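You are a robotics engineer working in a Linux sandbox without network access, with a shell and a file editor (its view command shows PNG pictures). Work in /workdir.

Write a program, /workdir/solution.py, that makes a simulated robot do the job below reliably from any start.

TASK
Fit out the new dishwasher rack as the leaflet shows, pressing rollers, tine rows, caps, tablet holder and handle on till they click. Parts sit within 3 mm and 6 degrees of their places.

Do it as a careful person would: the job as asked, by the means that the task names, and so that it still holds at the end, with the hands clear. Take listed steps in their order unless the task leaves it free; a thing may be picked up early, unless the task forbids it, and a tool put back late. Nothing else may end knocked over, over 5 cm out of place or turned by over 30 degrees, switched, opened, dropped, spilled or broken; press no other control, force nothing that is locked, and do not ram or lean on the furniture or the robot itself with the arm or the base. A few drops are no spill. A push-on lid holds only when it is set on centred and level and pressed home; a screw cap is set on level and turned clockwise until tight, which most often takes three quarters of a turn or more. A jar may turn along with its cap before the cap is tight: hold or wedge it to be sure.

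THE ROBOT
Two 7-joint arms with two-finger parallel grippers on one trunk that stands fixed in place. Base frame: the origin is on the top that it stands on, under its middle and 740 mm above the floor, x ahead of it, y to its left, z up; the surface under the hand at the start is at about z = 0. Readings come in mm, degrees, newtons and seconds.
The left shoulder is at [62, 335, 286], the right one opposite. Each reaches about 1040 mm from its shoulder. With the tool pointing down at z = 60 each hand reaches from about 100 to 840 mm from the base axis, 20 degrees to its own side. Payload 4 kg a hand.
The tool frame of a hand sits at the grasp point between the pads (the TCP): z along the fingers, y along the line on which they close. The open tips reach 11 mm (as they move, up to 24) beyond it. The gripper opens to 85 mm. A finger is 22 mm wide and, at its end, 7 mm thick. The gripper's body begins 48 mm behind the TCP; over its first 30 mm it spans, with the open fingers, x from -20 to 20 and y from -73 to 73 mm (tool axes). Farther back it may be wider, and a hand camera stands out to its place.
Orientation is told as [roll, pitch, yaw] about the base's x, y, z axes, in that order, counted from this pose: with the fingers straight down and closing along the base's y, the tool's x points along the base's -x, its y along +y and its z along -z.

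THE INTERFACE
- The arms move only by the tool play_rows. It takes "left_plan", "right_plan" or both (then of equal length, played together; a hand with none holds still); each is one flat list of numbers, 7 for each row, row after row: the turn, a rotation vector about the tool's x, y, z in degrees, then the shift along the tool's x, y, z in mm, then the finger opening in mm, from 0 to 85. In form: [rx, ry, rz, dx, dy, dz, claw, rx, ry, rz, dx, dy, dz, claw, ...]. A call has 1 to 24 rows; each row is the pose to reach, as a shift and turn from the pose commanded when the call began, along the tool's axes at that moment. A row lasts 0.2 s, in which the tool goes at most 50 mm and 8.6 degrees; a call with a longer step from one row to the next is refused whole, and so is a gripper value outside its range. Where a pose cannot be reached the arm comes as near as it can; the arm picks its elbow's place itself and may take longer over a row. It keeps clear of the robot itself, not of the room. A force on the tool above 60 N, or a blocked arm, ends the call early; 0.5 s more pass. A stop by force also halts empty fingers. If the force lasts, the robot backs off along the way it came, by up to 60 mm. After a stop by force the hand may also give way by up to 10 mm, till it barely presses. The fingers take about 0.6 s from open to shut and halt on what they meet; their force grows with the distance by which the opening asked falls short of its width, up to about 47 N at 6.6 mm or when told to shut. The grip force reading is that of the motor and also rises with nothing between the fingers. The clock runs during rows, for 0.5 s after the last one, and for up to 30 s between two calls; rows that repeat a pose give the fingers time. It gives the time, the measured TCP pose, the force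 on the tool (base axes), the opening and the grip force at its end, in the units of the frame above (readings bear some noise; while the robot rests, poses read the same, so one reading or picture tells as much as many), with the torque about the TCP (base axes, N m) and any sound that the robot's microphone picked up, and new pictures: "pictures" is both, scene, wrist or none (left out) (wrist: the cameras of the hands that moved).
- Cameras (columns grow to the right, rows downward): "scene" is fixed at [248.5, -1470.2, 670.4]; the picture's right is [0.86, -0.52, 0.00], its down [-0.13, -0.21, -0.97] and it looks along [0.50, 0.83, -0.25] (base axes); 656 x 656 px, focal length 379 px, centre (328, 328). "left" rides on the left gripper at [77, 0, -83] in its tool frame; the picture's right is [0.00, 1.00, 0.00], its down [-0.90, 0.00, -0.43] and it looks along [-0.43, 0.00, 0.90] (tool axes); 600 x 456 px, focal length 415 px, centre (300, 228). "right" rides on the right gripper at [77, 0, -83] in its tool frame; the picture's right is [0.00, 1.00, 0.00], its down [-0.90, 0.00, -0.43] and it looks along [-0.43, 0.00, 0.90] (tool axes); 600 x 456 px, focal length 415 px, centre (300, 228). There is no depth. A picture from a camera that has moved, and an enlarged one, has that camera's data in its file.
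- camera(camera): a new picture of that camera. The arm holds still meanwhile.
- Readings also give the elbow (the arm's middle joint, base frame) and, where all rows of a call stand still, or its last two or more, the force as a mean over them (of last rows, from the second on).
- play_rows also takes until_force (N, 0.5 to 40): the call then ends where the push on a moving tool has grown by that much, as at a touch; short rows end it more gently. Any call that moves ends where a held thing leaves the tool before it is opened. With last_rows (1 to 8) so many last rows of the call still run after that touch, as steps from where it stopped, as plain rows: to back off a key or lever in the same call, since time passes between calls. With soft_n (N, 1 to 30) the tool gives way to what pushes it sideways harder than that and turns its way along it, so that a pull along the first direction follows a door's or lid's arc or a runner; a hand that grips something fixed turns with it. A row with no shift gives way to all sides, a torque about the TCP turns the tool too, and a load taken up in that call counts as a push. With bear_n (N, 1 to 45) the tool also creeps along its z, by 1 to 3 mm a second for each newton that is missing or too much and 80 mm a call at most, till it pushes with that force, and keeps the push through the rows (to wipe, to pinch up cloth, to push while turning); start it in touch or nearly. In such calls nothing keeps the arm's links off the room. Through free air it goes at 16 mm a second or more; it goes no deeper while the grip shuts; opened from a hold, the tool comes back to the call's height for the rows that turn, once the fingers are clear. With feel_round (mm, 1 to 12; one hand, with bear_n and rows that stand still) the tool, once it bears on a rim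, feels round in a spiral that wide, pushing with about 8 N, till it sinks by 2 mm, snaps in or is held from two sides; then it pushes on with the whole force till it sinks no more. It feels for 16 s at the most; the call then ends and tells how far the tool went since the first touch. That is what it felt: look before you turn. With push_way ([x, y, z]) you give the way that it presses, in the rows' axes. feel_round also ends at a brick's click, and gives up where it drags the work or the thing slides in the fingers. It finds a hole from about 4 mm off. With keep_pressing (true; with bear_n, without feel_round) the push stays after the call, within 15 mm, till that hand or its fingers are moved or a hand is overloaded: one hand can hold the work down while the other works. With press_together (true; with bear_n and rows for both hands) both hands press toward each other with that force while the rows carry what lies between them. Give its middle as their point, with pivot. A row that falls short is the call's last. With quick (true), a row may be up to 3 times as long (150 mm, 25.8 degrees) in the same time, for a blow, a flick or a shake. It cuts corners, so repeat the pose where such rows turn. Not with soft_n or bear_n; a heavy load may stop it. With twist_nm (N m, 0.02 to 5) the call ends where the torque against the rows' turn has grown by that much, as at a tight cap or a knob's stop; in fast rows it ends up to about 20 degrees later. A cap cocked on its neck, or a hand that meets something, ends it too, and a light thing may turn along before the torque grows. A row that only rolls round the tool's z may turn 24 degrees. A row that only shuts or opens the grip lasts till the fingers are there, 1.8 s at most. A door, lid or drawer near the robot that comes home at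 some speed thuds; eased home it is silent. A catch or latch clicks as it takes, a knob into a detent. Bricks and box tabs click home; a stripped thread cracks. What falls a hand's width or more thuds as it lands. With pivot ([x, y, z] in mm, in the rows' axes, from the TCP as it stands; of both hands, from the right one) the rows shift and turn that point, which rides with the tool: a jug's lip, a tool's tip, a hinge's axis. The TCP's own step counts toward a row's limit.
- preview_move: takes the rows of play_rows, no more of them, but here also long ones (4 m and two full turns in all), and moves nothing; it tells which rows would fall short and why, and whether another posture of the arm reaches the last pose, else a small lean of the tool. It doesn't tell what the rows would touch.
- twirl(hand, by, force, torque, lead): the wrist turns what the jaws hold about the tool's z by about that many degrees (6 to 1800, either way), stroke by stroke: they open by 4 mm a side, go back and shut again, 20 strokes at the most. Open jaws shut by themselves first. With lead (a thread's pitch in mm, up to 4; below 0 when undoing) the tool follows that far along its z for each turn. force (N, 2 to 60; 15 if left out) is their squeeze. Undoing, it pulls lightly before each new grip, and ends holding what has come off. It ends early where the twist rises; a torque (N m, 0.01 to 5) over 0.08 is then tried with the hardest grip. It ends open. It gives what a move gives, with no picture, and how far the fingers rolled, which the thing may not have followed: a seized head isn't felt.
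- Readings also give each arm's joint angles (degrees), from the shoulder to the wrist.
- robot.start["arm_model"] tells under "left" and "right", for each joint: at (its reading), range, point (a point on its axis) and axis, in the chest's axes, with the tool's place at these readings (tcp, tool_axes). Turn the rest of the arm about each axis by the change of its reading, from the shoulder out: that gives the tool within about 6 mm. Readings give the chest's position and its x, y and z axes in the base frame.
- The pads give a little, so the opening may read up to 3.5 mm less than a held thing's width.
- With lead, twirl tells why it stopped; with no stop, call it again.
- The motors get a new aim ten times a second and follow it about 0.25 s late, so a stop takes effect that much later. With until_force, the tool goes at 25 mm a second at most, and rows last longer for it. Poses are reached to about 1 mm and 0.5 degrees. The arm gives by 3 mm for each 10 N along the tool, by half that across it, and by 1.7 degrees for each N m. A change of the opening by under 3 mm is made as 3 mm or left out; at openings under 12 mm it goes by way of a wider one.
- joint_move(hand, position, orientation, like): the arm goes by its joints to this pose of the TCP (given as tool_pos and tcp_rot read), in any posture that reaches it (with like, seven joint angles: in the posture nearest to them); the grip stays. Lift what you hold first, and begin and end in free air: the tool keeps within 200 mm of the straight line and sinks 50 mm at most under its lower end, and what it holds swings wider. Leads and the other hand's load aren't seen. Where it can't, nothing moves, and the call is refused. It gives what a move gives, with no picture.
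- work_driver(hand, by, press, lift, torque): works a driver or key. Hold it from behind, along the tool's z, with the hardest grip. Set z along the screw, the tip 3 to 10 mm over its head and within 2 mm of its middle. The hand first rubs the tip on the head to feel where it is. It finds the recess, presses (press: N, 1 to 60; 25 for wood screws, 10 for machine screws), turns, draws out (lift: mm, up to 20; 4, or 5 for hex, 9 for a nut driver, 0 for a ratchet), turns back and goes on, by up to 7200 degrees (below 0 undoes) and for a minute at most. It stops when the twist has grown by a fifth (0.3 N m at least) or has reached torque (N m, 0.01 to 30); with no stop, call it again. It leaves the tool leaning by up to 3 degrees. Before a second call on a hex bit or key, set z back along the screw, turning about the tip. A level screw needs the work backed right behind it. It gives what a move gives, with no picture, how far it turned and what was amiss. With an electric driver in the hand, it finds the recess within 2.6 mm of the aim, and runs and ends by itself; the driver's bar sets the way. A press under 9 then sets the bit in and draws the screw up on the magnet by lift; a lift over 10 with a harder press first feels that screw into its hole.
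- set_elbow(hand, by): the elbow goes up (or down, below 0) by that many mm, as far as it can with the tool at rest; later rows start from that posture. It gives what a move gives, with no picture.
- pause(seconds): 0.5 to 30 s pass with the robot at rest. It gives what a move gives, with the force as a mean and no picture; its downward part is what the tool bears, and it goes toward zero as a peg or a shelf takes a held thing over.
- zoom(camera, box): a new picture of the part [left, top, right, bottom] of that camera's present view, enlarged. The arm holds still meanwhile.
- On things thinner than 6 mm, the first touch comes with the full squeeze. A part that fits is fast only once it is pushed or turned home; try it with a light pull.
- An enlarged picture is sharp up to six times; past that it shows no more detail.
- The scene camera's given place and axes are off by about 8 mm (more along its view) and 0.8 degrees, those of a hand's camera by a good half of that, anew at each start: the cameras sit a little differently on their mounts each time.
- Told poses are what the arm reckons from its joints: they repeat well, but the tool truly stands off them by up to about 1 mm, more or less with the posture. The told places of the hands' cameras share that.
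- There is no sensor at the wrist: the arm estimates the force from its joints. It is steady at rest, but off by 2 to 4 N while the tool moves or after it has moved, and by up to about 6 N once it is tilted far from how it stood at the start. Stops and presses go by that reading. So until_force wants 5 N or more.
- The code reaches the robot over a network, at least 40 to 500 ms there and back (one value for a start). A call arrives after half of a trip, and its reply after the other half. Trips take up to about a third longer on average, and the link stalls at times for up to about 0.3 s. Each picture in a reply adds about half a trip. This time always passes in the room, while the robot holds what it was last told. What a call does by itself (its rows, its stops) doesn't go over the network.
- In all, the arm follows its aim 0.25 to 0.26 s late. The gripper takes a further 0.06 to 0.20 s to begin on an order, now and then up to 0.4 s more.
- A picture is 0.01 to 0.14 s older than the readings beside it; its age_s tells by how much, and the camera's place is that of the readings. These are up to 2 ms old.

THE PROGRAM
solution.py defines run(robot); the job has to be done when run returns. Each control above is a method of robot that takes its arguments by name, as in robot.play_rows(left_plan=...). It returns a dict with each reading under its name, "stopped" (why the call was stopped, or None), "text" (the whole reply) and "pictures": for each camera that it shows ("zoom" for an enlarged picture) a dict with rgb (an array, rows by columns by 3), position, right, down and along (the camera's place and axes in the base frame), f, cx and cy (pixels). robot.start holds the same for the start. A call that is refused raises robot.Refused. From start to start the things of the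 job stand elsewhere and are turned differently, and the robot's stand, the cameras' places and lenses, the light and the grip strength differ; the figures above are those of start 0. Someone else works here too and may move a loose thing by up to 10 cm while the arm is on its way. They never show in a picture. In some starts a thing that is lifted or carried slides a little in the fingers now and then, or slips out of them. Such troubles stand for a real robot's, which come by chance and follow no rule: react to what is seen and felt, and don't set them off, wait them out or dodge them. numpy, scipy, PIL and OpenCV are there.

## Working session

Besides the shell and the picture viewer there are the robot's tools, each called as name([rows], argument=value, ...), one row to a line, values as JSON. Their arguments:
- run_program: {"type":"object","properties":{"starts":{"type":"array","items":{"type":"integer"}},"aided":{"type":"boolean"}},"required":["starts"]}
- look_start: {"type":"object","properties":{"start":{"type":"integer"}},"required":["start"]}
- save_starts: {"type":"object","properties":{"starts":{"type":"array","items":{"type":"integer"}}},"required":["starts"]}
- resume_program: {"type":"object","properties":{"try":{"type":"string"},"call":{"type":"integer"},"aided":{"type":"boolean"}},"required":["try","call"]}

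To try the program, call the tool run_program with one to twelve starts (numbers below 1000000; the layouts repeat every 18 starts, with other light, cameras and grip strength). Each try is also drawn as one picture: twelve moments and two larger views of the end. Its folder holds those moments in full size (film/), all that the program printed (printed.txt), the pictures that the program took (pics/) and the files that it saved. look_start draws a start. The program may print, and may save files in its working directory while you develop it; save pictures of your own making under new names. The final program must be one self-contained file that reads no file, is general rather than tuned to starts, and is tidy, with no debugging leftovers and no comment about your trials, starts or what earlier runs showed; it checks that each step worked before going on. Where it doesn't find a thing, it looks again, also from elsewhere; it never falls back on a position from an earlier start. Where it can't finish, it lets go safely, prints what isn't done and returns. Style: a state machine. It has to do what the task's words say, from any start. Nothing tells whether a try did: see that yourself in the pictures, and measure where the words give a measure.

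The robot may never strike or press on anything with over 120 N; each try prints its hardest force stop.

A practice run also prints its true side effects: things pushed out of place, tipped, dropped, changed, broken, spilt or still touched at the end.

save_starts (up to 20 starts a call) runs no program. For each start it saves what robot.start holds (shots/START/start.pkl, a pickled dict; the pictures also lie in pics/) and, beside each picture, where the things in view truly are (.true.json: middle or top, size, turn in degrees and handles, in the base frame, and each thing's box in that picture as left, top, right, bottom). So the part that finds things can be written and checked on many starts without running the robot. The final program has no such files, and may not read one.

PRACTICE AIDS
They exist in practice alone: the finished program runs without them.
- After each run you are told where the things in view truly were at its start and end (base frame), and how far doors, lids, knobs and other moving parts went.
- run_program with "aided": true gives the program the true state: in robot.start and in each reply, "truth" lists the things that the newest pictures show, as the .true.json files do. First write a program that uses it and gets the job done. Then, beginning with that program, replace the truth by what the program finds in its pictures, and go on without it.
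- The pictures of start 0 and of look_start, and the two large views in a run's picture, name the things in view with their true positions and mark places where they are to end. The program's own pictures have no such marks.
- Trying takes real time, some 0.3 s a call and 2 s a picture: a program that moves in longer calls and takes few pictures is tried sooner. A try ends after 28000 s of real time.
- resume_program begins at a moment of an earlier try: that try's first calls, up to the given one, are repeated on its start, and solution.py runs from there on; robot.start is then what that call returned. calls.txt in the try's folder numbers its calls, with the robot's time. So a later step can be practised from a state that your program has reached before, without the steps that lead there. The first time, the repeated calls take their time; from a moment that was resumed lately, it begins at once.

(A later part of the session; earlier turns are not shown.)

```bash
cd /workdir && ls && ls src dev && wc -l src/* && cat build.sh && ./build.sh final && cat src/10_geometry.py src/20_models.py
```

```text
__pycache__
build.sh
data
dev
pics
runs
shots
solution.py
src
start0
dev:
arm0.py
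base.py
c1.py
c2.py
d1.py
d2.py
d3.py
d4.py
debug.py
e1.py
e2.py
e3.py
f1.py
f2.py
f3.py
f4.py
g1.py
h1.py
h2.py
k1.py
lg.sh
lib.py
p1.py
shapefit.py
shapes_p.py
show.py
sub.py
sum.sh
t1.py
t2.py
t3.py
util.py
v1.py
why.py
x1.py

src:
10_geometry.py
20_models.py
30_vision.py
35_finding.py
38_kinds.py
40_scene.py
50_arm.py
60_planning.py
70_hand.py
80_job.py
  266 src/10_geometry.py
  205 src/20_models.py
  315 src/30_vision.py
   72 src/35_finding.py
  142 src/38_kinds.py
  177 src/40_scene.py
  121 src/50_arm.py
  246 src/60_planning.py
  105 src/70_hand.py
  396 src/80_job.py
 2045 total
#!/bin/bash
cd /workdir
if [ "$1" = final ]; then cat src/*.py > solution.py; else cat src/*.py dev/debug.py > solution.py; [ -n "$1" ] && echo "$1" >> solution.py; fi
python3 -m py_compile solution.py && wc -l solution.py
2045 solution.py
"""Fits out a dishwasher rack with the left arm, as a state machine.

The hand camera finds the rack and the parts by matching their outlines to models of them. A grasp
planner turns each part upright, sets it on its pegs and presses it home, in the leaflet's order.
Lengths are in mm, angles in degrees, forces in N; a pose is a 4 x 4 matrix.
"""
import copy
import functools
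import itertools
import math

import cv2
import numpy as np
from scipy.ndimage import maximum_filter1d
from scipy.spatial.transform import Rotation

X, Y, Z = np.eye(3)


# ---------------------------------------------------------------- geometry

def unit(v):
    v = np.asarray(v, float)
    return v / np.maximum(np.linalg.norm(v, axis=-1, keepdims=True), 1e-9)


def norm(v):
    return float(np.linalg.norm(v))


def turn(axis, degrees=None):
    """The rotation about an axis; without an angle, the axis is a rotation vector in radians."""
    v = np.asarray(axis, float) if degrees is None else unit(axis) * math.radians(degrees)
    return cv2.Rodrigues(v)[0]


def turn_vector(rotation):
    return Rotation.from_matrix(rotation).as_rotvec()


def angle_between(a, b):
    return math.degrees(math.acos(np.clip(unit(a) @ unit(b), -1, 1)))


def turn_onto(a, b):
    """The shortest rotation that takes direction a to direction b."""
    axis = np.cross(a, b)
    if norm(axis) < 1e-6:
        axis = frame_along(a)[:, 0]
    return turn(axis, angle_between(a, b))


def frame_along(axis):
    z = unit(axis)
    x = unit(np.cross(Y if abs(z[1]) < 0.9 else Z, z))
    return np.column_stack([x, np.cross(z, x), z])


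def pose(position=(0, 0, 0), rotation=None):
    m = np.eye(4)
    m[:3, 3] = position
    if rotation is not None:
        m[:3, :3] = rotation
    return m


def inverse(m):
    return pose(-m[:3, :3].T @ m[:3, 3], m[:3, :3].T)


def apply(m, points):
    return np.asarray(points, float) @ m[:3, :3].T + m[:3, 3]


def placed(poses, points):
    """The points as each of many poses puts them."""
    return points @ poses[:, :3, :3].transpose(0, 2, 1).astype(np.float32) + poses[:, None, :3, 3].astype(np.float32)


def shifted(m, by):
    return pose(by) @ m


def nudged(m, step):
    """A pose after a shift and a turn about its own origin, both along the outer frame's axes."""
    return pose(m[:3, 3] + step[:3], turn(step[3:]) @ m[:3, :3])


def difference(a, b):
    """The step that takes pose b to pose a."""
    return np.r_[a[:3, 3] - b[:3, 3], turn_vector(a[:3, :3] @ b[:3, :3].T)]


def apart(a, b):
    """The distance and the angle between two poses."""
    step = difference(a, b)
    return norm(step[:3]), math.degrees(norm(step[3:]))


def heading(v):
    return math.degrees(math.atan2(v[1], v[0]))


def spaced(low, high, spacing, least=1):
    n = max(least, round((high - low) / spacing))
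    return low + (np.arange(n) + 0.5) * (high - low) / n


class Shape:
    """A rigid thing made of boxes and turned pieces, with points along each edge that a camera may see."""

    def __init__(self, colour, spacing=2.0):
        self.colour, self.spacing = colour, spacing
        self.solids, self.steps, self.edges, self.marks, self.dots = [], [], [], [], []

    def add_solid(self, is_round, centre, axes, half):
        self.solids.append((is_round, centre, axes, half))
        self.steps.append(1.5 * self.spacing)

    def add_edge(self, points, tangent, face_a, face_b, radius=0.0, side=0.0):
        rows = np.zeros((len(points), 15))
        rows[:, 0:3], rows[:, 3:6], rows[:, 6:9], rows[:, 9:12] = points, tangent, face_a, face_b
        rows[:, 12:] = radius, side, len(self.solids) - 1
        self.edges.append(rows)

    def box(self, centre, size, bevel=0.0, axes=np.eye(3), corner=None):
        """A box; its edges are rounded by bevel, those along its z by corner."""
        centre, half = np.asarray(centre, float), np.asarray(size, float) / 2
        corner = bevel if corner is None else corner
        self.add_solid(False, centre, axes, half)
        for k in range(3):
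            i, j = (k + 1) % 3, (k + 2) % 3
            radius, inset = (corner, bevel) if k == 2 else (bevel, corner)
            along = spaced(inset - half[k], half[k] - inset, self.spacing)
            for si, sj in itertools.product((-1, 1), repeat=2):
                a, b = si * axes[:, i], sj * axes[:, j]
                middle = centre + a * (half[i] - radius) + b * (half[j] - radius)
                self.add_edge(middle + along[:, None] * axes[:, k], axes[:, k], a, b, radius)

    def circle(self, centre, axis, radius, face_a=(0, 1), face_b=(0, 1)):
        """A round edge; its faces' normals are given by their radial and axial parts."""
        axes = frame_along(axis)
        a = spaced(0, 2 * math.pi, self.spacing / radius, 12)
        out = np.outer(np.cos(a), axes[:, 0]) + np.outer(np.sin(a), axes[:, 1])
        faces = [f[0] * out + f[1] * axes[:, 2] for f in (face_a, face_b)]
        self.add_edge(np.asarray(centre) + radius * out, np.cross(axes[:, 2], out), *faces)

    def rod(self, start, end, radius):
        start, end = np.asarray(start, float), np.asarray(end, float)
        length, axis = norm(end - start), unit(end - start)
        self.add_solid(True, (start + end) / 2, frame_along(axis), np.array([radius, radius, length / 2]))
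        self.flanks(start, axis, 0, length, radius)

    def flanks(self, start, axis, low, high, radius):
        points = start + spaced(low, high, self.spacing, 3)[:, None] * axis
        for side in (-1, 1):
            self.add_edge(points, axis, 0, 0, radius, side)

    def post(self, foot, radius, height, chamfer=0.0, axis=Z, foot_chamfer=0.0):
        """A cylinder, with a chamfer at its head and at its foot."""
        foot = np.asarray(foot, float)
        self.add_solid(True, foot + axis * height / 2, frame_along(axis), np.array([radius, radius, height / 2]))
        self.flanks(foot, axis, foot_chamfer, height - chamfer, radius)
        for end, way, cut in ((foot, -axis, foot_chamfer), (foot + axis * height, axis, chamfer)):
            if cut:
                self.circle(end - way * cut, way, radius, (1, 0), (0.7071, 0.7071))
                self.circle(end, way, radius - cut, (0.7071, 0.7071), (0, 1))
            else:
                self.circle(end, way, radius, (1, 0), (0, 1))

    def mark(self, centre, normal, radius, is_hole):
        """A patch that tells one end of the thing from the other: a hole looks uneven, a closed face does not."""
        self.marks.append((np.asarray(centre, float), np.asarray(normal, float), radius, is_hole))

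    def dot(self, centre, normal, radius):
        """A bright disc on a dark face."""
        self.dots.append(len(self.solids))
        self.add_solid(True, np.asarray(centre, float), frame_along(normal), np.array([radius, radius, 0.2]))
        self.circle(centre, normal, radius, (0.01, 1), (0.01, -1))

    def finish(self, blocks=None):
        """Ends the building; blocks is a shape that stands for this one as an obstacle."""
        table = np.vstack(self.edges)
        self.point, self.tangent, self.face_a, self.face_b = (table[:, k:k + 3] for k in (0, 3, 6, 9))
        self.radius, self.side, self.piece = table[:, 12], table[:, 13], table[:, 14].astype(int)
        self.round, self.centre, self.axes, self.half = (np.array(v) for v in zip(*self.solids))
        self.skin = np.vstack([self.surface(k) for k in range(len(self.solids))])
        self.corners = np.array([self.hull(k) for k in range(len(self.solids))])
        self.blocks = self.corners if blocks is None else blocks.finish().corners
        self.middle, self.size = (self.skin.min(0) + self.skin.max(0)) / 2, np.ptp(self.skin, axis=0)
        self.reach = np.linalg.norm(self.skin - self.middle, axis=1).max()
        return self

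    def hull(self, k):
        """Thirty-two points that span one piece."""
        a = spaced(0, 2 * math.pi, math.pi / 8)
        ring = np.column_stack([np.cos(a), np.sin(a)])
        ring = ring if self.round[k] else np.sign(ring)
        points = np.vstack([np.column_stack([ring, np.full(16, z)]) for z in (-1, 1)])
        return (points * self.half[k]) @ self.axes[k].T + self.centre[k]

    def surface(self, k):
        """Points all over one piece."""
        half, step = self.half[k], self.steps[k]
        ticks = [np.linspace(-h, h, max(2, round(2 * h / step) + 1)) for h in half]
        if self.round[k]:
            a = spaced(0, 2 * math.pi, step / half[0], 6)
            ring = np.column_stack([np.cos(a), np.sin(a), 0 * a]) * half[0]
            points = [ring + z * Z for z in ticks[2]]
            points += [ring * r / half[0] + z * Z for r in np.arange(half[0] - step, 0, -step) for z in ticks[2][[0, -1]]]
            points = np.vstack(points)
        else:
            points = np.stack(np.meshgrid(*ticks), -1).reshape(-1, 3)
            points = points[(np.abs(points) > half - 1e-6).any(1)]
        return points @ self.axes[k].T + self.centre[k]

    def distance(self, points):
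        """How far points lie outside the shape; below zero inside."""
        local = np.abs((points[None] - self.centre[:, None]) @ self.axes)
        local[self.round, :, 0] = np.hypot(local[self.round, :, 0], local[self.round, :, 1])
        local[self.round, :, 1] = -1e3
        over = local - self.half[:, None]
        return (np.linalg.norm(np.maximum(over, 0), axis=2) + np.minimum(over.max(2), 0)).min(0)

    def room(self, points, most):
        """The distances of an array of points, as far as they are less than most."""
        near = (np.abs(points - self.middle) < self.size / 2 + most).all(-1)
        room = np.full(near.shape, float(most))
        room[near] = np.minimum(self.distance(points[near]), most)
        return room

    def entries(self, eye, points, shrink=0.0):
        """Where the rays from the eye enter each piece, with 1 at the points and infinity for a miss."""
        o = ((eye - self.centre)[:, None] @ self.axes).astype(np.float32)
        d = (points - eye).astype(np.float32)[None] @ self.axes.astype(np.float32)
        d[np.abs(d) < 1e-6] = 1e-6
        half = (self.half[:, None] - shrink).astype(np.float32)
        middle, wide = -o / d, np.abs(half / d)
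        near, far = middle - wide, middle + wide
        if self.round.any():
            ro, rd = o[self.round], d[self.round]
            a = rd[..., 0] ** 2 + rd[..., 1] ** 2
            middle = -(ro[..., 0] * rd[..., 0] + ro[..., 1] * rd[..., 1]) / a
            miss = (ro[..., 0] + middle * rd[..., 0]) ** 2 + (ro[..., 1] + middle * rd[..., 1]) ** 2
            wide = (half[self.round][..., 0] ** 2 - miss) / a
            wide = np.sign(wide) * np.sqrt(np.abs(wide))
            near[self.round, :, 0], far[self.round, :, 0] = middle - wide, middle + wide
        near = np.maximum(np.maximum(near[..., 0], near[..., 1]), near[..., 2])
        far = np.minimum(np.minimum(far[..., 0], far[..., 1]), far[..., 2])
        return np.where((near < far) & (far > 0), near, np.inf)

    def edge_points(self, eye, which=slice(None)):
        """The edge points as seen from the eye: places, outward directions, on a silhouette, on a crease."""
        point, tangent, radius = self.point[which], self.tangent[which], self.radius[which]
        face_a, face_b, side = self.face_a[which], self.face_b[which], self.side[which]
        ray = eye - point
        across = ray - (ray * tangent).sum(1)[:, None] * tangent
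        sine = np.minimum(radius / np.maximum(np.linalg.norm(across, axis=1), 1e-6), 1)[:, None]
        across = unit(across)
        out, between = np.cross(tangent, across), unit(face_a + face_b)
        out *= np.where(side != 0, side, np.where((out * between).sum(1) < 0, -1, 1))[:, None]
        sees_a, sees_b = (ray * face_a).sum(1) > radius, (ray * face_b).sum(1) > radius
        silhouette = (sees_a != sees_b) | (side != 0)
        crease = sees_a & sees_b & (radius < 1.3)
        offset = np.where(silhouette[:, None], np.sqrt(1 - sine ** 2) * out + sine * across, between)
        return point + radius[:, None] * offset, out, silhouette, crease


# ---------------------------------------------------------------- what the things look like

ROLLER_PEGS = [(x, y, 10) for x in (-152, 152) for y in (-66, 66)]
ROW_PLACES = [(-45, y, 10) for y in (-66, -22, 22, 66)]
PRONG_TOPS = [(-122 + 34 * k, 104, 88) for k in range(6)]
CUP_PEG, POCKET, HANDLE_PLACE = (92, -62, 10), (92, 36, 10), (0, -105, 52)
TRAY_SIZE, TRAY_FLOOR, TRAY_RIM, TRAY_WALL = np.array([248.0, 308.0]), 4.0, 10.0, 4.0
LEAFLET_SIZE, LEAFLET_LEAN = (410.0, 294.0), 26.0
BENCH_AXES = turn(Z, 45)
BENCH_LOW, BENCH_HIGH = np.array([0.0, -350.0]), np.array([1300.0, 330.0])


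def rack_shape():
    s = Shape("grey", 4.0)
    for x in (-107, 17):
        s.box((x, 0, 4.9), (13.7, 208, 9.8))
        for _, y, z in ROW_PLACES:
            s.post((x, y, z), 4, 9, 1)
    for x, y, z in ROLLER_PEGS:
        inner, outer = (126, 160) if x > 0 else (-113.8, -160)
        s.box(((inner + outer) / 2, y, 5), (abs(outer - inner), 14, 10))
        s.post((x, y, z), 4, 10, 1)
    s.box((93, 0, 5), (66, 208, 10))
    s.post(CUP_PEG, 5, 8, 1)
    s.box((0, -105, 48), (90, 14, 8))
    for side in (-1, 1):
        s.box((POCKET[0] + side * 30.85, POCKET[1], 14), (3.2, 108.4, 8))
        s.box((POCKET[0], POCKET[1] + side * 52.6, 14), (58.5, 3.2, 8))
        s.post(np.add(HANDLE_PLACE, side * 34 * X), 4, 9, 1)
        s.rod((-126, side * 104, 48), (126, side * 104, 48), 2.1)
        s.rod((side * 132, -98, 48), (side * 132, 98, 48), 2.1)
    for x, y, z in PRONG_TOPS:
        s.post((x, y, 48), 3, z - 48, 0.8)
    for y in (-88, -44, 0, 44, 88):
        s.rod((-122, y, 5.6), (60, y, 5.6), 1.7)
    for x in (-77.6, -44.6, -11.6, 45.2):
        s.rod((x, -96, 5.6), (x, 96, 5.6), 1.7)
    blocks = copy.deepcopy(s)
    for side in (-1, 1):
        blocks.box((0, side * 101, 25), (266, 10, 50))
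        blocks.box((side * 128.5, 0, 25), (11, 210, 50))
    return s.finish(blocks)


def tray_shape():
    s = Shape("green", 8.0)
    s.box((0, 0, TRAY_RIM / 2), (*TRAY_SIZE, TRAY_RIM), 2.5, corner=11)
    blocks = Shape("green", 40.0)
    blocks.box((0, 0, TRAY_FLOOR / 2), (*TRAY_SIZE, TRAY_FLOOR))
    for side in (-1, 1):
        x, y = side * (TRAY_SIZE - TRAY_WALL) / 2
        blocks.box((x, 0, TRAY_RIM / 2), (TRAY_WALL, TRAY_SIZE[1], TRAY_RIM))
        blocks.box((0, y, TRAY_RIM / 2), (TRAY_SIZE[0], TRAY_WALL, TRAY_RIM))
    return s.finish(blocks)


def leaflet_shape():
    """The board, which leans back from its foot along the x axis, toward y."""
    s = Shape("white", 12.0)
    axes = turn(X, -LEAFLET_LEAN)
    s.box(axes @ (0, 1.5, LEAFLET_SIZE[1] / 2), (LEAFLET_SIZE[0], 3, LEAFLET_SIZE[1]), axes=axes)
    blocks = Shape("white", 60.0)
    for _, y, z in spaced(0, LEAFLET_SIZE[1] + 10, 15)[:, None] * axes[:, 2]:
        blocks.box((0, y + 52, z / 2), (LEAFLET_SIZE[0] + 10, 120, z))
    return s.finish(blocks)


def robot_feet_shape():
    s = Shape("white", 12.0)
    s.post((60, 330, 0), 50, 340)
    s.post((60, -330, 0), 50, 340)
    s.post((0, 0, 0), 70, 170)
    return s.finish()


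def roller_shape():
    s = Shape("black", 1.5)
    s.post((0, 0, 7), 8.5, 26, 2)
    for side in (-1, 1):
        s.post((-7, side * 22, 12), 12, 14, 0.8, X, 0.8)
        s.box((0, side * 10, 13.5), (7, 6, 9))
        for face in (-X, X):
            s.dot(7.4 * face + (0, side * 22, 12), face, 4.3)
    return s.finish()


def row_shape():
    s = Shape("white", 2.0)
    s.box((0, 0, 6.5), (112, 14, 13), 0.8)
    s.box((0, 0, 23.25), (26, 12, 24.5), 1.2)
    for side in (-1, 1):
        s.post((side * 62, 0, 0), 8.5, 15, 2)
        for x, z in ((26, 13), (44, 13), (62, 14.9)):
            s.post((side * x, 0, z), 2.25, 52 - z, 0.7)
    return s.finish()


def cap_shape():
    s = Shape("red", 1.5)
    s.post((0, 0, 0), 7, 19, 2)
    s.mark((0, 0, 0), -Z, 3.9, True)
    s.mark((0, 0, 19), Z, 3.9, False)
    return s.finish()


def cup_shape():
    s = Shape("orange", 2.0)
    s.post((0, 0, 0), 19, 27.7)
    s.circle((0, 0, 27.7), Z, 15.6)
    for out in (X, Y, -X, -Y):
        s.mark(14.5 * out + 27.7 * Z, Z, 3.2, True)
        s.mark(14.5 * out, -Z, 3.2, False)
    return s.finish()


def basket_shape():
    s = Shape("blue", 3.0)
    s.box((0, 0, 31), (56, 100, 62), 0.8, corner=4)
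    s.mark((0, 0, 62), Z, 26.5, True)
    s.mark((0, 0, 0), -Z, 26.5, False)
    return s.finish()


def divider_shape():
    s = Shape("yellow", 3.0)
    s.box((0, 0, 27.5), (3, 91, 55), 0.5)
    s.box((0, 0, 27.5), (47, 3, 55), 0.5)
    s.post((0, 0, 53), 8, 29, 2)
    return s.finish()


def handle_shape():
    s = Shape("teal", 2.0)
    s.box((0, 0, 10), (56, 12, 20), 1.2)
    for side in (-1, 1):
        s.post((side * 34, 0, 0), 8.5, 22, 2)
        s.mark((side * 34, 0, 0), -Z, 5.0, True)
        s.mark((side * 34, 0, 22), Z, 5.0, False)
    return s.finish()


OPEN, PAD_WIDTH, PAD_LENGTH, PAD_THICKNESS = 85.0, 22.0, 37.5, 7.3


def finger_tip(gap):
    """How far the fingers reach beyond the TCP: they swing forward as they close."""
    return math.sqrt(57.5 ** 2 - (gap / 2 - 5.6) ** 2) - 34.0


@functools.cache
def finger_shape(gap):
    """The fingers in the tool frame: the pads first, then what backs them, then their links."""
    s = Shape("black", 2.0)
    tip, inside = finger_tip(gap), gap / 2

    def link(side, start, end, width, thickness):
        start, end = np.array([0, side * start[0], start[1]]), np.array([0, side * end[0], end[1]])
        along = unit(end - start)
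        s.box((start + end) / 2, (width, thickness, norm(end - start)), axes=np.column_stack([X, np.cross(along, X), along]))

    for side in (-1, 1):
        s.box((0, side * (inside + PAD_THICKNESS / 2), tip - PAD_LENGTH / 2), (PAD_WIDTH, PAD_THICKNESS, PAD_LENGTH))
    for side in (-1, 1):
        link(side, (inside + 5.5, tip - 7.5), (inside + 11, tip - 13.5), 14, 5)
        link(side, (inside + 9.5, tip - 12), (inside + 9.5, tip - 40), 15, 7)
    s.spacing = 7.0
    for side in (-1, 1):
        link(side, (inside + 3, tip - 46), (inside + 31, tip - 47), 28, 15)
        link(side, (inside + 24, tip - 45), (59, -78 - 0.15 * gap), 28, 14)
        link(side, (inside + 8, tip - 41), (13, -82), 38, 12)
    return s.finish()


@functools.cache
def finger_points(gap):
    """Points on the fingers that stand for them in a test for room, the tips first, and the slack round each."""
    shape = finger_shape(gap)
    slack = np.where(np.arange(len(shape.skin)) < sum(len(shape.surface(k)) for k in range(6)), 0.0, 1.5)
    order = [k for k in np.argsort(-shape.skin[:, 2]) if shape.skin[k, 2] > -85]
    return shape.skin[order].astype(np.float32), slack[order].astype(np.float32)


def finger_corners(gap, pieces=None):
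    return finger_shape(gap).corners[:pieces, ::4].reshape(-1, 3).astype(np.float32)


def palm_shape():
    """The rest of the hand: the gripper's body, the camera on its stalk, the block opposite, and the wrist."""
    s = Shape("black", 9.0)
    s.box((0, 0, -76), (42, 56, 56))
    s.box((0, 0, -87), (42, 130, 36))
    s.box((82.5, 0, -94.5), (26, 26, 26), axes=turn(Y, -25.5))
    s.rod((75, 0, -102), (36, 0, -120), 6)
    s.box((-41, 0, -100), (26, 34, 36))
    s.spacing = 13.0
    s.box((55, 0, -148), (46, 60, 24))
    s.rod((0, 0, -98), (0, 0, -150), 39)
    s.rod((0, 0, -150), (0, 0, -330), 47)
    return s.finish()


RACK, TRAY, LEAFLET, ROBOT_FEET = rack_shape(), tray_shape(), leaflet_shape(), robot_feet_shape()
PALM_POINTS = palm_shape().skin.astype(np.float32)
```

```bash
cd /workdir && cat src/38_kinds.py src/50_arm.py
```

```text
# ---------------------------------------------------------------- the parts

UPRIGHT, UPSIDE_DOWN = np.eye(3), turn(X, 180)
Y_UP, X_UP = turn(X, 90), turn(Y, -90)
LEAST_PLAY = 2.0


class Hold:
    """A way to take a part: the line on which the pads close, the width there, and the patch that they can touch.

    The patch is a box round the middle; a side of zero makes it a line, as on a cylinder.
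    """

    def __init__(self, axis, width, middle, patch, cost=0.0):
        self.axis, self.width, self.middle, self.cost = unit(axis), width, np.array(middle, float), cost
        ticks = [spaced(-size / 2, size / 2, 1.0) for size in patch]
        self.patch = self.middle + np.stack(np.meshgrid(*ticks), -1).reshape(-1, 3)
        self.is_line = np.count_nonzero(patch) == 1
        self.gap, self.shut = int(min(round(width + 2 * LEAST_PLAY), OPEN)), round(width - 2)

    def grips(self, shape):
        """The tool's poses, in the part's frame, that hold it well, and their costs."""
        across = frame_along(self.axis)[:, 0]
        far = np.linalg.norm(self.patch - self.middle, axis=1).max()
        tip, step = finger_tip(self.shut), max(1.5, far / 8)
        tools = []
        for angle in np.arange(0, 360, 7.5):
            z = turn(self.axis, angle) @ across
            axes = np.column_stack([np.cross(self.axis, z), self.axis, z])
            tools += [pose(self.middle + axes @ (aside, 0, depth - tip), axes)
                      for depth in np.arange(16, -far, -step) for aside in (-8, -5, -2.5, 0, 2.5, 5, 8)]
        tools = np.array(tools)
        patch = (self.patch - tools[:, None, :3, 3]) @ tools[:, :3, :3]
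        held = (np.abs(patch[..., 0]) < PAD_WIDTH / 2 - 0.5) & (patch[..., 2] < tip - 0.5) & (patch[..., 2] > tip - PAD_LENGTH)
        span = held.sum(1) if self.is_line else np.sqrt(held.sum(1))
        centre = (patch * held[..., None]).sum(1) / np.maximum(held.sum(1), 1)[:, None]
        middle = ((self.middle - tools[:, None, :3, 3]) @ tools[:, :3, :3])[:, 0]
        cost = (self.cost + 0.35 * np.maximum(12 - span, 0) + 0.06 * np.abs(centre[:, 0])
                + 0.04 * np.abs(middle[:, 0]) + 0.3 * np.maximum(centre[:, 2] - tip + 5, 0))
        tools, cost = tools[span >= 5.5], cost[span >= 5.5]
        points = np.vstack([finger_points(self.gap)[0], PALM_POINTS])
        points = points[points[:, 2] > -55]
        inner = (np.abs(points[:, 1]) < self.gap / 2 + 0.1) & (points[:, 2] > finger_tip(self.gap) - PAD_LENGTH - 0.1)
        room = np.zeros((len(tools), 2))
        for k in range(0, len(tools), 100):
            distance = shape.room(placed(tools[k:k + 100], points), 2.0)
            room[k:k + 100] = np.column_stack([distance[:, inner].min(1), distance[:, ~inner].min(1)])
        fits = (room[:, 0] > (self.gap - self.width) / 2 - 0.4) & (room[:, 1] > -0.1)
        tools, cost = tools[fits], (cost + 0.6 * (2 - room[:, 1]))[fits]
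        return np.vstack([tools, tools @ pose(rotation=turn(Z, 180))]), np.tile(cost, 2)


class Kind:
    """A kind of part: its shape, the ways in which it rests and is held, and its seats in the rack's frame.

    Its rests are listed by how many quarter turns they are from upright. Its seat begins to guide it
    at the height lead above home, and topples tells how unlikely it is to be found upside down.
    One that clicks has a crown: the height at which the fingertips can press on it, and their gap for that.
    """

    def __init__(self, name, shape, rests, holds, seats, lead, crown=None, is_round=False, topples=0.15):
        self.name, self.shape, self.holds = name, shape, holds
        self.lead, self.crown, self.is_round, self.topples = lead, crown, is_round, topples
        self.rests = [pose((0, 0, -(shape.skin @ r[2]).min()), r) for r in rests]
        self.seats = [pose(seat) for seat in seats]
        self.spins = np.array([pose(rotation=turn(Z, a)) for a in range(0, 360, 15 if is_round else 180)])
        self.area = min(silhouette(apply(rest, shape.corners)[..., :2] + 100, (200, 200)).sum() for rest in self.rests)

    def grips(self):
        """All its grips: the tool's poses, the costs, and the number of each one's hold."""
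        found = [hold.grips(self.shape) for hold in self.holds]
        return (*(np.concatenate(column) for column in zip(*found)),
                np.concatenate([np.full(len(f[0]), k) for k, f in enumerate(found)]))

    def same_turn(self, a, b):
        """The angle between two of its poses, less what its symmetry allows."""
        if self.is_round:
            return angle_between(a[:3, 2], b[:3, 2])
        return min(apart(a @ spin, b)[1] for spin in self.spins)

    def is_at(self, where, seat):
        return norm(apply(where, self.shape.middle) - apply(seat, self.shape.middle)) < 2.9 and self.same_turn(where, seat) < 5.5

    def end_for_end(self, where):
        return where @ pose(2 * self.shape.middle[2] * Z, UPSIDE_DOWN)

    def resting(self, rest, yaw, spot):
        """Its pose at rest, with its middle above a spot on a level surface."""
        where = pose(rotation=turn(Z, yaw)) @ rest
        return shifted(where, spot - apply(where, self.shape.middle) * [1, 1, 0])

    def nearest_rest(self, where):
        """The number of the rest that a pose comes nearest to, and that pose levelled to it."""
        options = []
        for number, rest in enumerate(self.rests):
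            for spin in self.spins:
                up = where[:3, :3] @ spin[:3, :3] @ rest[2, :3]
                options.append((angle_between(up, Z), number, turn_onto(up, Z) @ where[:3, :3] @ spin[:3, :3]))
        _, number, rotation = min(options, key=lambda option: option[0])
        return number, pose(apply(where, self.shape.middle) - rotation @ self.shape.middle, rotation)

    def yaws(self, rest, step):
        """The turns about the vertical that look different in this way of resting."""
        if abs(rest[2, 2]) < 0.9:
            return np.arange(0, 360, step)
        return [0] if self.is_round else np.arange(0, 180, step)


ROLLER = Kind(
    "roller clip", roller_shape(), [UPRIGHT, X_UP, UPSIDE_DOWN],
    [Hold(X, 17, (0, 0, 20), (0, 0, 22)), Hold(Y, 68, (0, 0, 12), (12, 0, 0)), Hold(Y, 17, (0, 0, 27), (0, 0, 8), 1)]
    + [Hold(turn(X, angle) @ Z, 24, (0, 22, 12), (12, 0, 0), 1) for angle in (-30, 0, 30)],
    [np.subtract(peg, 7 * Z) for peg in ROLLER_PEGS], 10, (33, 0))
ROW = Kind(
    "tine row", row_shape(), [UPRIGHT, Y_UP],
    [Hold(Y, 12, (0, 0, 25), (24, 0, 18)), Hold(X, 56.5, (0, 0, 30), (0, 0, 30), 4),
     Hold(Z, 35.5, (0, 0, 17.75), (24, 10, 0))],
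    ROW_PLACES, 9, (35.5, 0))
CAP = Kind(
    "prong cap", cap_shape(), [UPRIGHT, Y_UP, UPSIDE_DOWN],
    [Hold(X, 14, (0, 0, 9), (0, 0, 16)), Hold(Z, 19, (0, 0, 9.5), (9, 9, 0))],
    [np.subtract(top, 11 * Z) for top in PRONG_TOPS], 11, (19, 0), is_round=True, topples=0.0)
CUP = Kind(
    "tablet holder", cup_shape(), [UPRIGHT, Y_UP, UPSIDE_DOWN],
    [Hold(X, 38, (0, 0, 14), (0, 0, 26)), Hold(Z, 28, (0, 0, 14), (26, 26, 0), 1)],
    [CUP_PEG], 8, (27.7, 26), is_round=True)
BASKET = Kind(
    "cutlery holder", basket_shape(), [UPRIGHT, Y_UP, X_UP],
    [Hold(X, 56, (0, 0, 44), (0, 30, 34)), Hold(X, 56, (0, 34, 31), (0, 24, 30), 2), Hold(Z, 62, (18, 0, 31), (20, 30, 0), 2)],
    [POCKET], 8)
DIVIDER = Kind(
    "cutlery divider", divider_shape(), [UPRIGHT, X_UP @ turn(Z, 27.3), X_UP @ turn(Z, -27.3)],
    [Hold(turn(Z, angle) @ X, 16, (0, 0, 69), (0, 0, 22)) for angle in (0, 63, 90, 117)],
    [np.add(POCKET, 3 * Z)], 59)
HANDLE = Kind(
    "handle", handle_shape(), [UPRIGHT, Y_UP, UPSIDE_DOWN],
    [Hold(Y, 12, (0, 0, 10), (24, 0, 18)), Hold(X, 85, (0, 0, 10), (0, 0, 19), 3), Hold(Z, 20, (0, 0, 10), (24, 10, 0))],
    [HANDLE_PLACE], 9, (20, 0))
LEAFLET_ORDER = [ROLLER, ROW, CAP, CUP, BASKET, DIVIDER, HANDLE]


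# ---------------------------------------------------------------- the arm

SHOULDER = np.array([60.0, 330.0, 285.7])
UPPER_ARM, FOREARM, HAND, REACH = 420.8, 314.4, 309.5, 726.0
POINTING_DOWN = np.diag([-1.0, 1.0, -1.0])
FLANGE = np.diag([-1.0, -1.0, 1.0])
CLICK = "snap"


def tool_at(joints):
    """The left tool's pose at these joint angles."""
    upper = turn(Z, -joints[0]) @ turn(Y, joints[1])
    fore = upper @ turn(Z, joints[2]) @ turn(Y, joints[3])
    hand = fore @ turn(Z, joints[4]) @ turn(Y, joints[5]) @ turn(Z, joints[6])
    return pose(SHOULDER + UPPER_ARM * upper[:, 2] + FOREARM * fore[:, 2] + HAND * hand[:, 2], hand @ FLANGE)


def wrist_at(tools):
    """Where the wrist is at the tool's poses, from the shoulder."""
    return tools[..., :3, 3] - HAND * tools[..., :3, 2] - SHOULDER


def within_reach(tool):
    """The pose, drawn level toward the shoulder as far as the arm needs that."""
    wrist = wrist_at(tool)
    most = math.sqrt(max(REACH ** 2 - wrist[2] ** 2, 0))
    return shifted(tool, wrist * [1, 1, 0] * min(most / max(norm(wrist[:2]), 1) - 1, 0))


def postures(tools, bodies=()):
    """For each of the tool's poses: the joint angles with the elbow up, and the arm's ease.

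    That is how far the joints are from any limit, and the links from the leaflet if it is among the bodies.
    """
    wrist = wrist_at(tools)
    span, azimuth = np.linalg.norm(wrist, axis=1), np.arctan2(wrist[:, 1], wrist[:, 0])
    elbow = np.arccos(np.clip((span ** 2 - UPPER_ARM ** 2 - FOREARM ** 2) / (2 * UPPER_ARM * FOREARM), -1, 1))
    lean = (np.arctan2(np.hypot(wrist[:, 0], wrist[:, 1]), wrist[:, 2])
            - np.arctan2(FOREARM * np.sin(elbow), UPPER_ARM + FOREARM * np.cos(elbow)))
    fore = Rotation.from_euler("ZY", np.column_stack([azimuth, lean + elbow])).as_matrix()
    hand = fore.transpose(0, 2, 1) @ tools[:, :3, :3] @ FLANGE
    sign = np.where(hand[:, 0, 2] < -0.1 * np.abs(hand[:, 1, 2]), -1, 1)
    joints = np.degrees(np.column_stack([
        -azimuth, lean, 0 * lean, elbow, np.arctan2(sign * hand[:, 1, 2], sign * hand[:, 0, 2]),
        sign * np.arccos(np.clip(hand[:, 2, 2], -1, 1)), np.arctan2(sign * hand[:, 2, 1], -sign * hand[:, 2, 0])]))
    ease = [REACH + 3 - span, (span - 262) / 2, 111 - np.abs(joints[:, 5]), 162 - np.abs(joints[:, 6]), 100 - np.abs(joints[:, 0])]
    middle = wrist - FOREARM * fore[:, :, 2]
    for leaflet in (body for body in bodies if body.shape is LEAFLET):
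        ease += [leaflet.distance(SHOULDER + share * middle) - 72 for share in np.linspace(0.15, 1, 9)]
        ease += [leaflet.distance(SHOULDER + middle + share * (wrist - middle)) - 66 for share in np.linspace(0.2, 1, 5)]
    return joints, np.min(ease, axis=0)


def steps_between(start, end, step):
    distance, angle = apart(end, start)
    n = max(1, math.ceil(max(distance / step, angle / min(8.0, step / 3))))
    return [nudged(start, difference(end, start) * (k + 1) / n) for k in range(n)]


class Arm:
    """An arm's readings and moves. Each move is reckoned from where the tool is measured to be."""

    def __init__(self, robot, side):
        self.robot, self.side, self.gap, self.heard = robot, side, OPEN, ""
        self.read(robot.start)

    def read(self, reply):
        angles = Rotation.from_euler("xyz", reply[self.side + "_tcp_rot"], degrees=True)
        self.tool = pose(reply[self.side + "_tool_pos"], angles.as_matrix() @ POINTING_DOWN)
        self.force = np.array(reply[self.side + "_wrist_force"], float)
        self.joints = np.array(reply[self.side + "_joint angles"], float)
        self.width, self.squeeze = reply[self.side + "_finger_gap"], reply[self.side + "_grip_force"]
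        self.stopped = reply.get("stopped")
        self.heard += str(reply.get("heard") or "")

    def play(self, poses, **options):
        back, rows = inverse(self.tool), []
        for step in (back @ p for p in poses):
            rows += [*np.degrees(turn_vector(step[:3, :3])), *step[:3, 3], self.gap]
        self.read(self.robot.play_rows(**{self.side + "_plan": [float(v) for v in rows]}, **options))

    def move(self, *targets, step=45.0, **options):
        """Goes through the targets in straight lines, and tells whether it came to the last."""
        while True:
            rows = [(k, p) for k, target in enumerate(targets)
                    for p in steps_between(targets[k - 1] if k else self.tool, target, step)]
            rows.append(rows[-1])
            self.play([p for _, p in rows[:24]], **options)
            distance, angle = apart(self.tool, rows[:24][-1][1])
            if self.stopped or distance > 8 or angle > 3:
                return False
            if len(rows) <= 25:
                return True
            targets = targets[rows[24][0]:]

    def settle(self, target):
        """Takes out what a move has left of the way to the target; so short a move tends to overshoot."""
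        for _ in range(2):
            if max(apart(self.tool, target)) > 0.4:
                self.move(nudged(self.tool, 0.55 * difference(target, self.tool)), step=10.0)

    def shift(self, by, **options):
        return self.move(shifted(self.tool, by), **options)

    def grip(self, gap):
        self.gap = float(np.clip(gap, 0, OPEN))
        self.play([self.tool])

    def feel(self):
        """Bears down lightly and feels round till what the hand holds sinks in."""
        self.play([self.tool] * 2, bear_n=12.0, feel_round=4.0, push_way=(-self.tool[2, :3]).tolist())

    def press(self, most):
        """Presses down a little harder each time, till there is a click or the force is used up, and lets up."""
        give, lowest = 0.15 * (Z + self.tool[2, 2] * self.tool[:3, 2]), self.tool[2, 3] - 4.5
        for _ in range(16):
            if CLICK not in self.heard and self.force[2] < most and self.tool[2, 3] > lowest:
                self.shift(-5 * give)
        self.shift(max(self.force[2] - 3, 0) * 1.2 * give)
```

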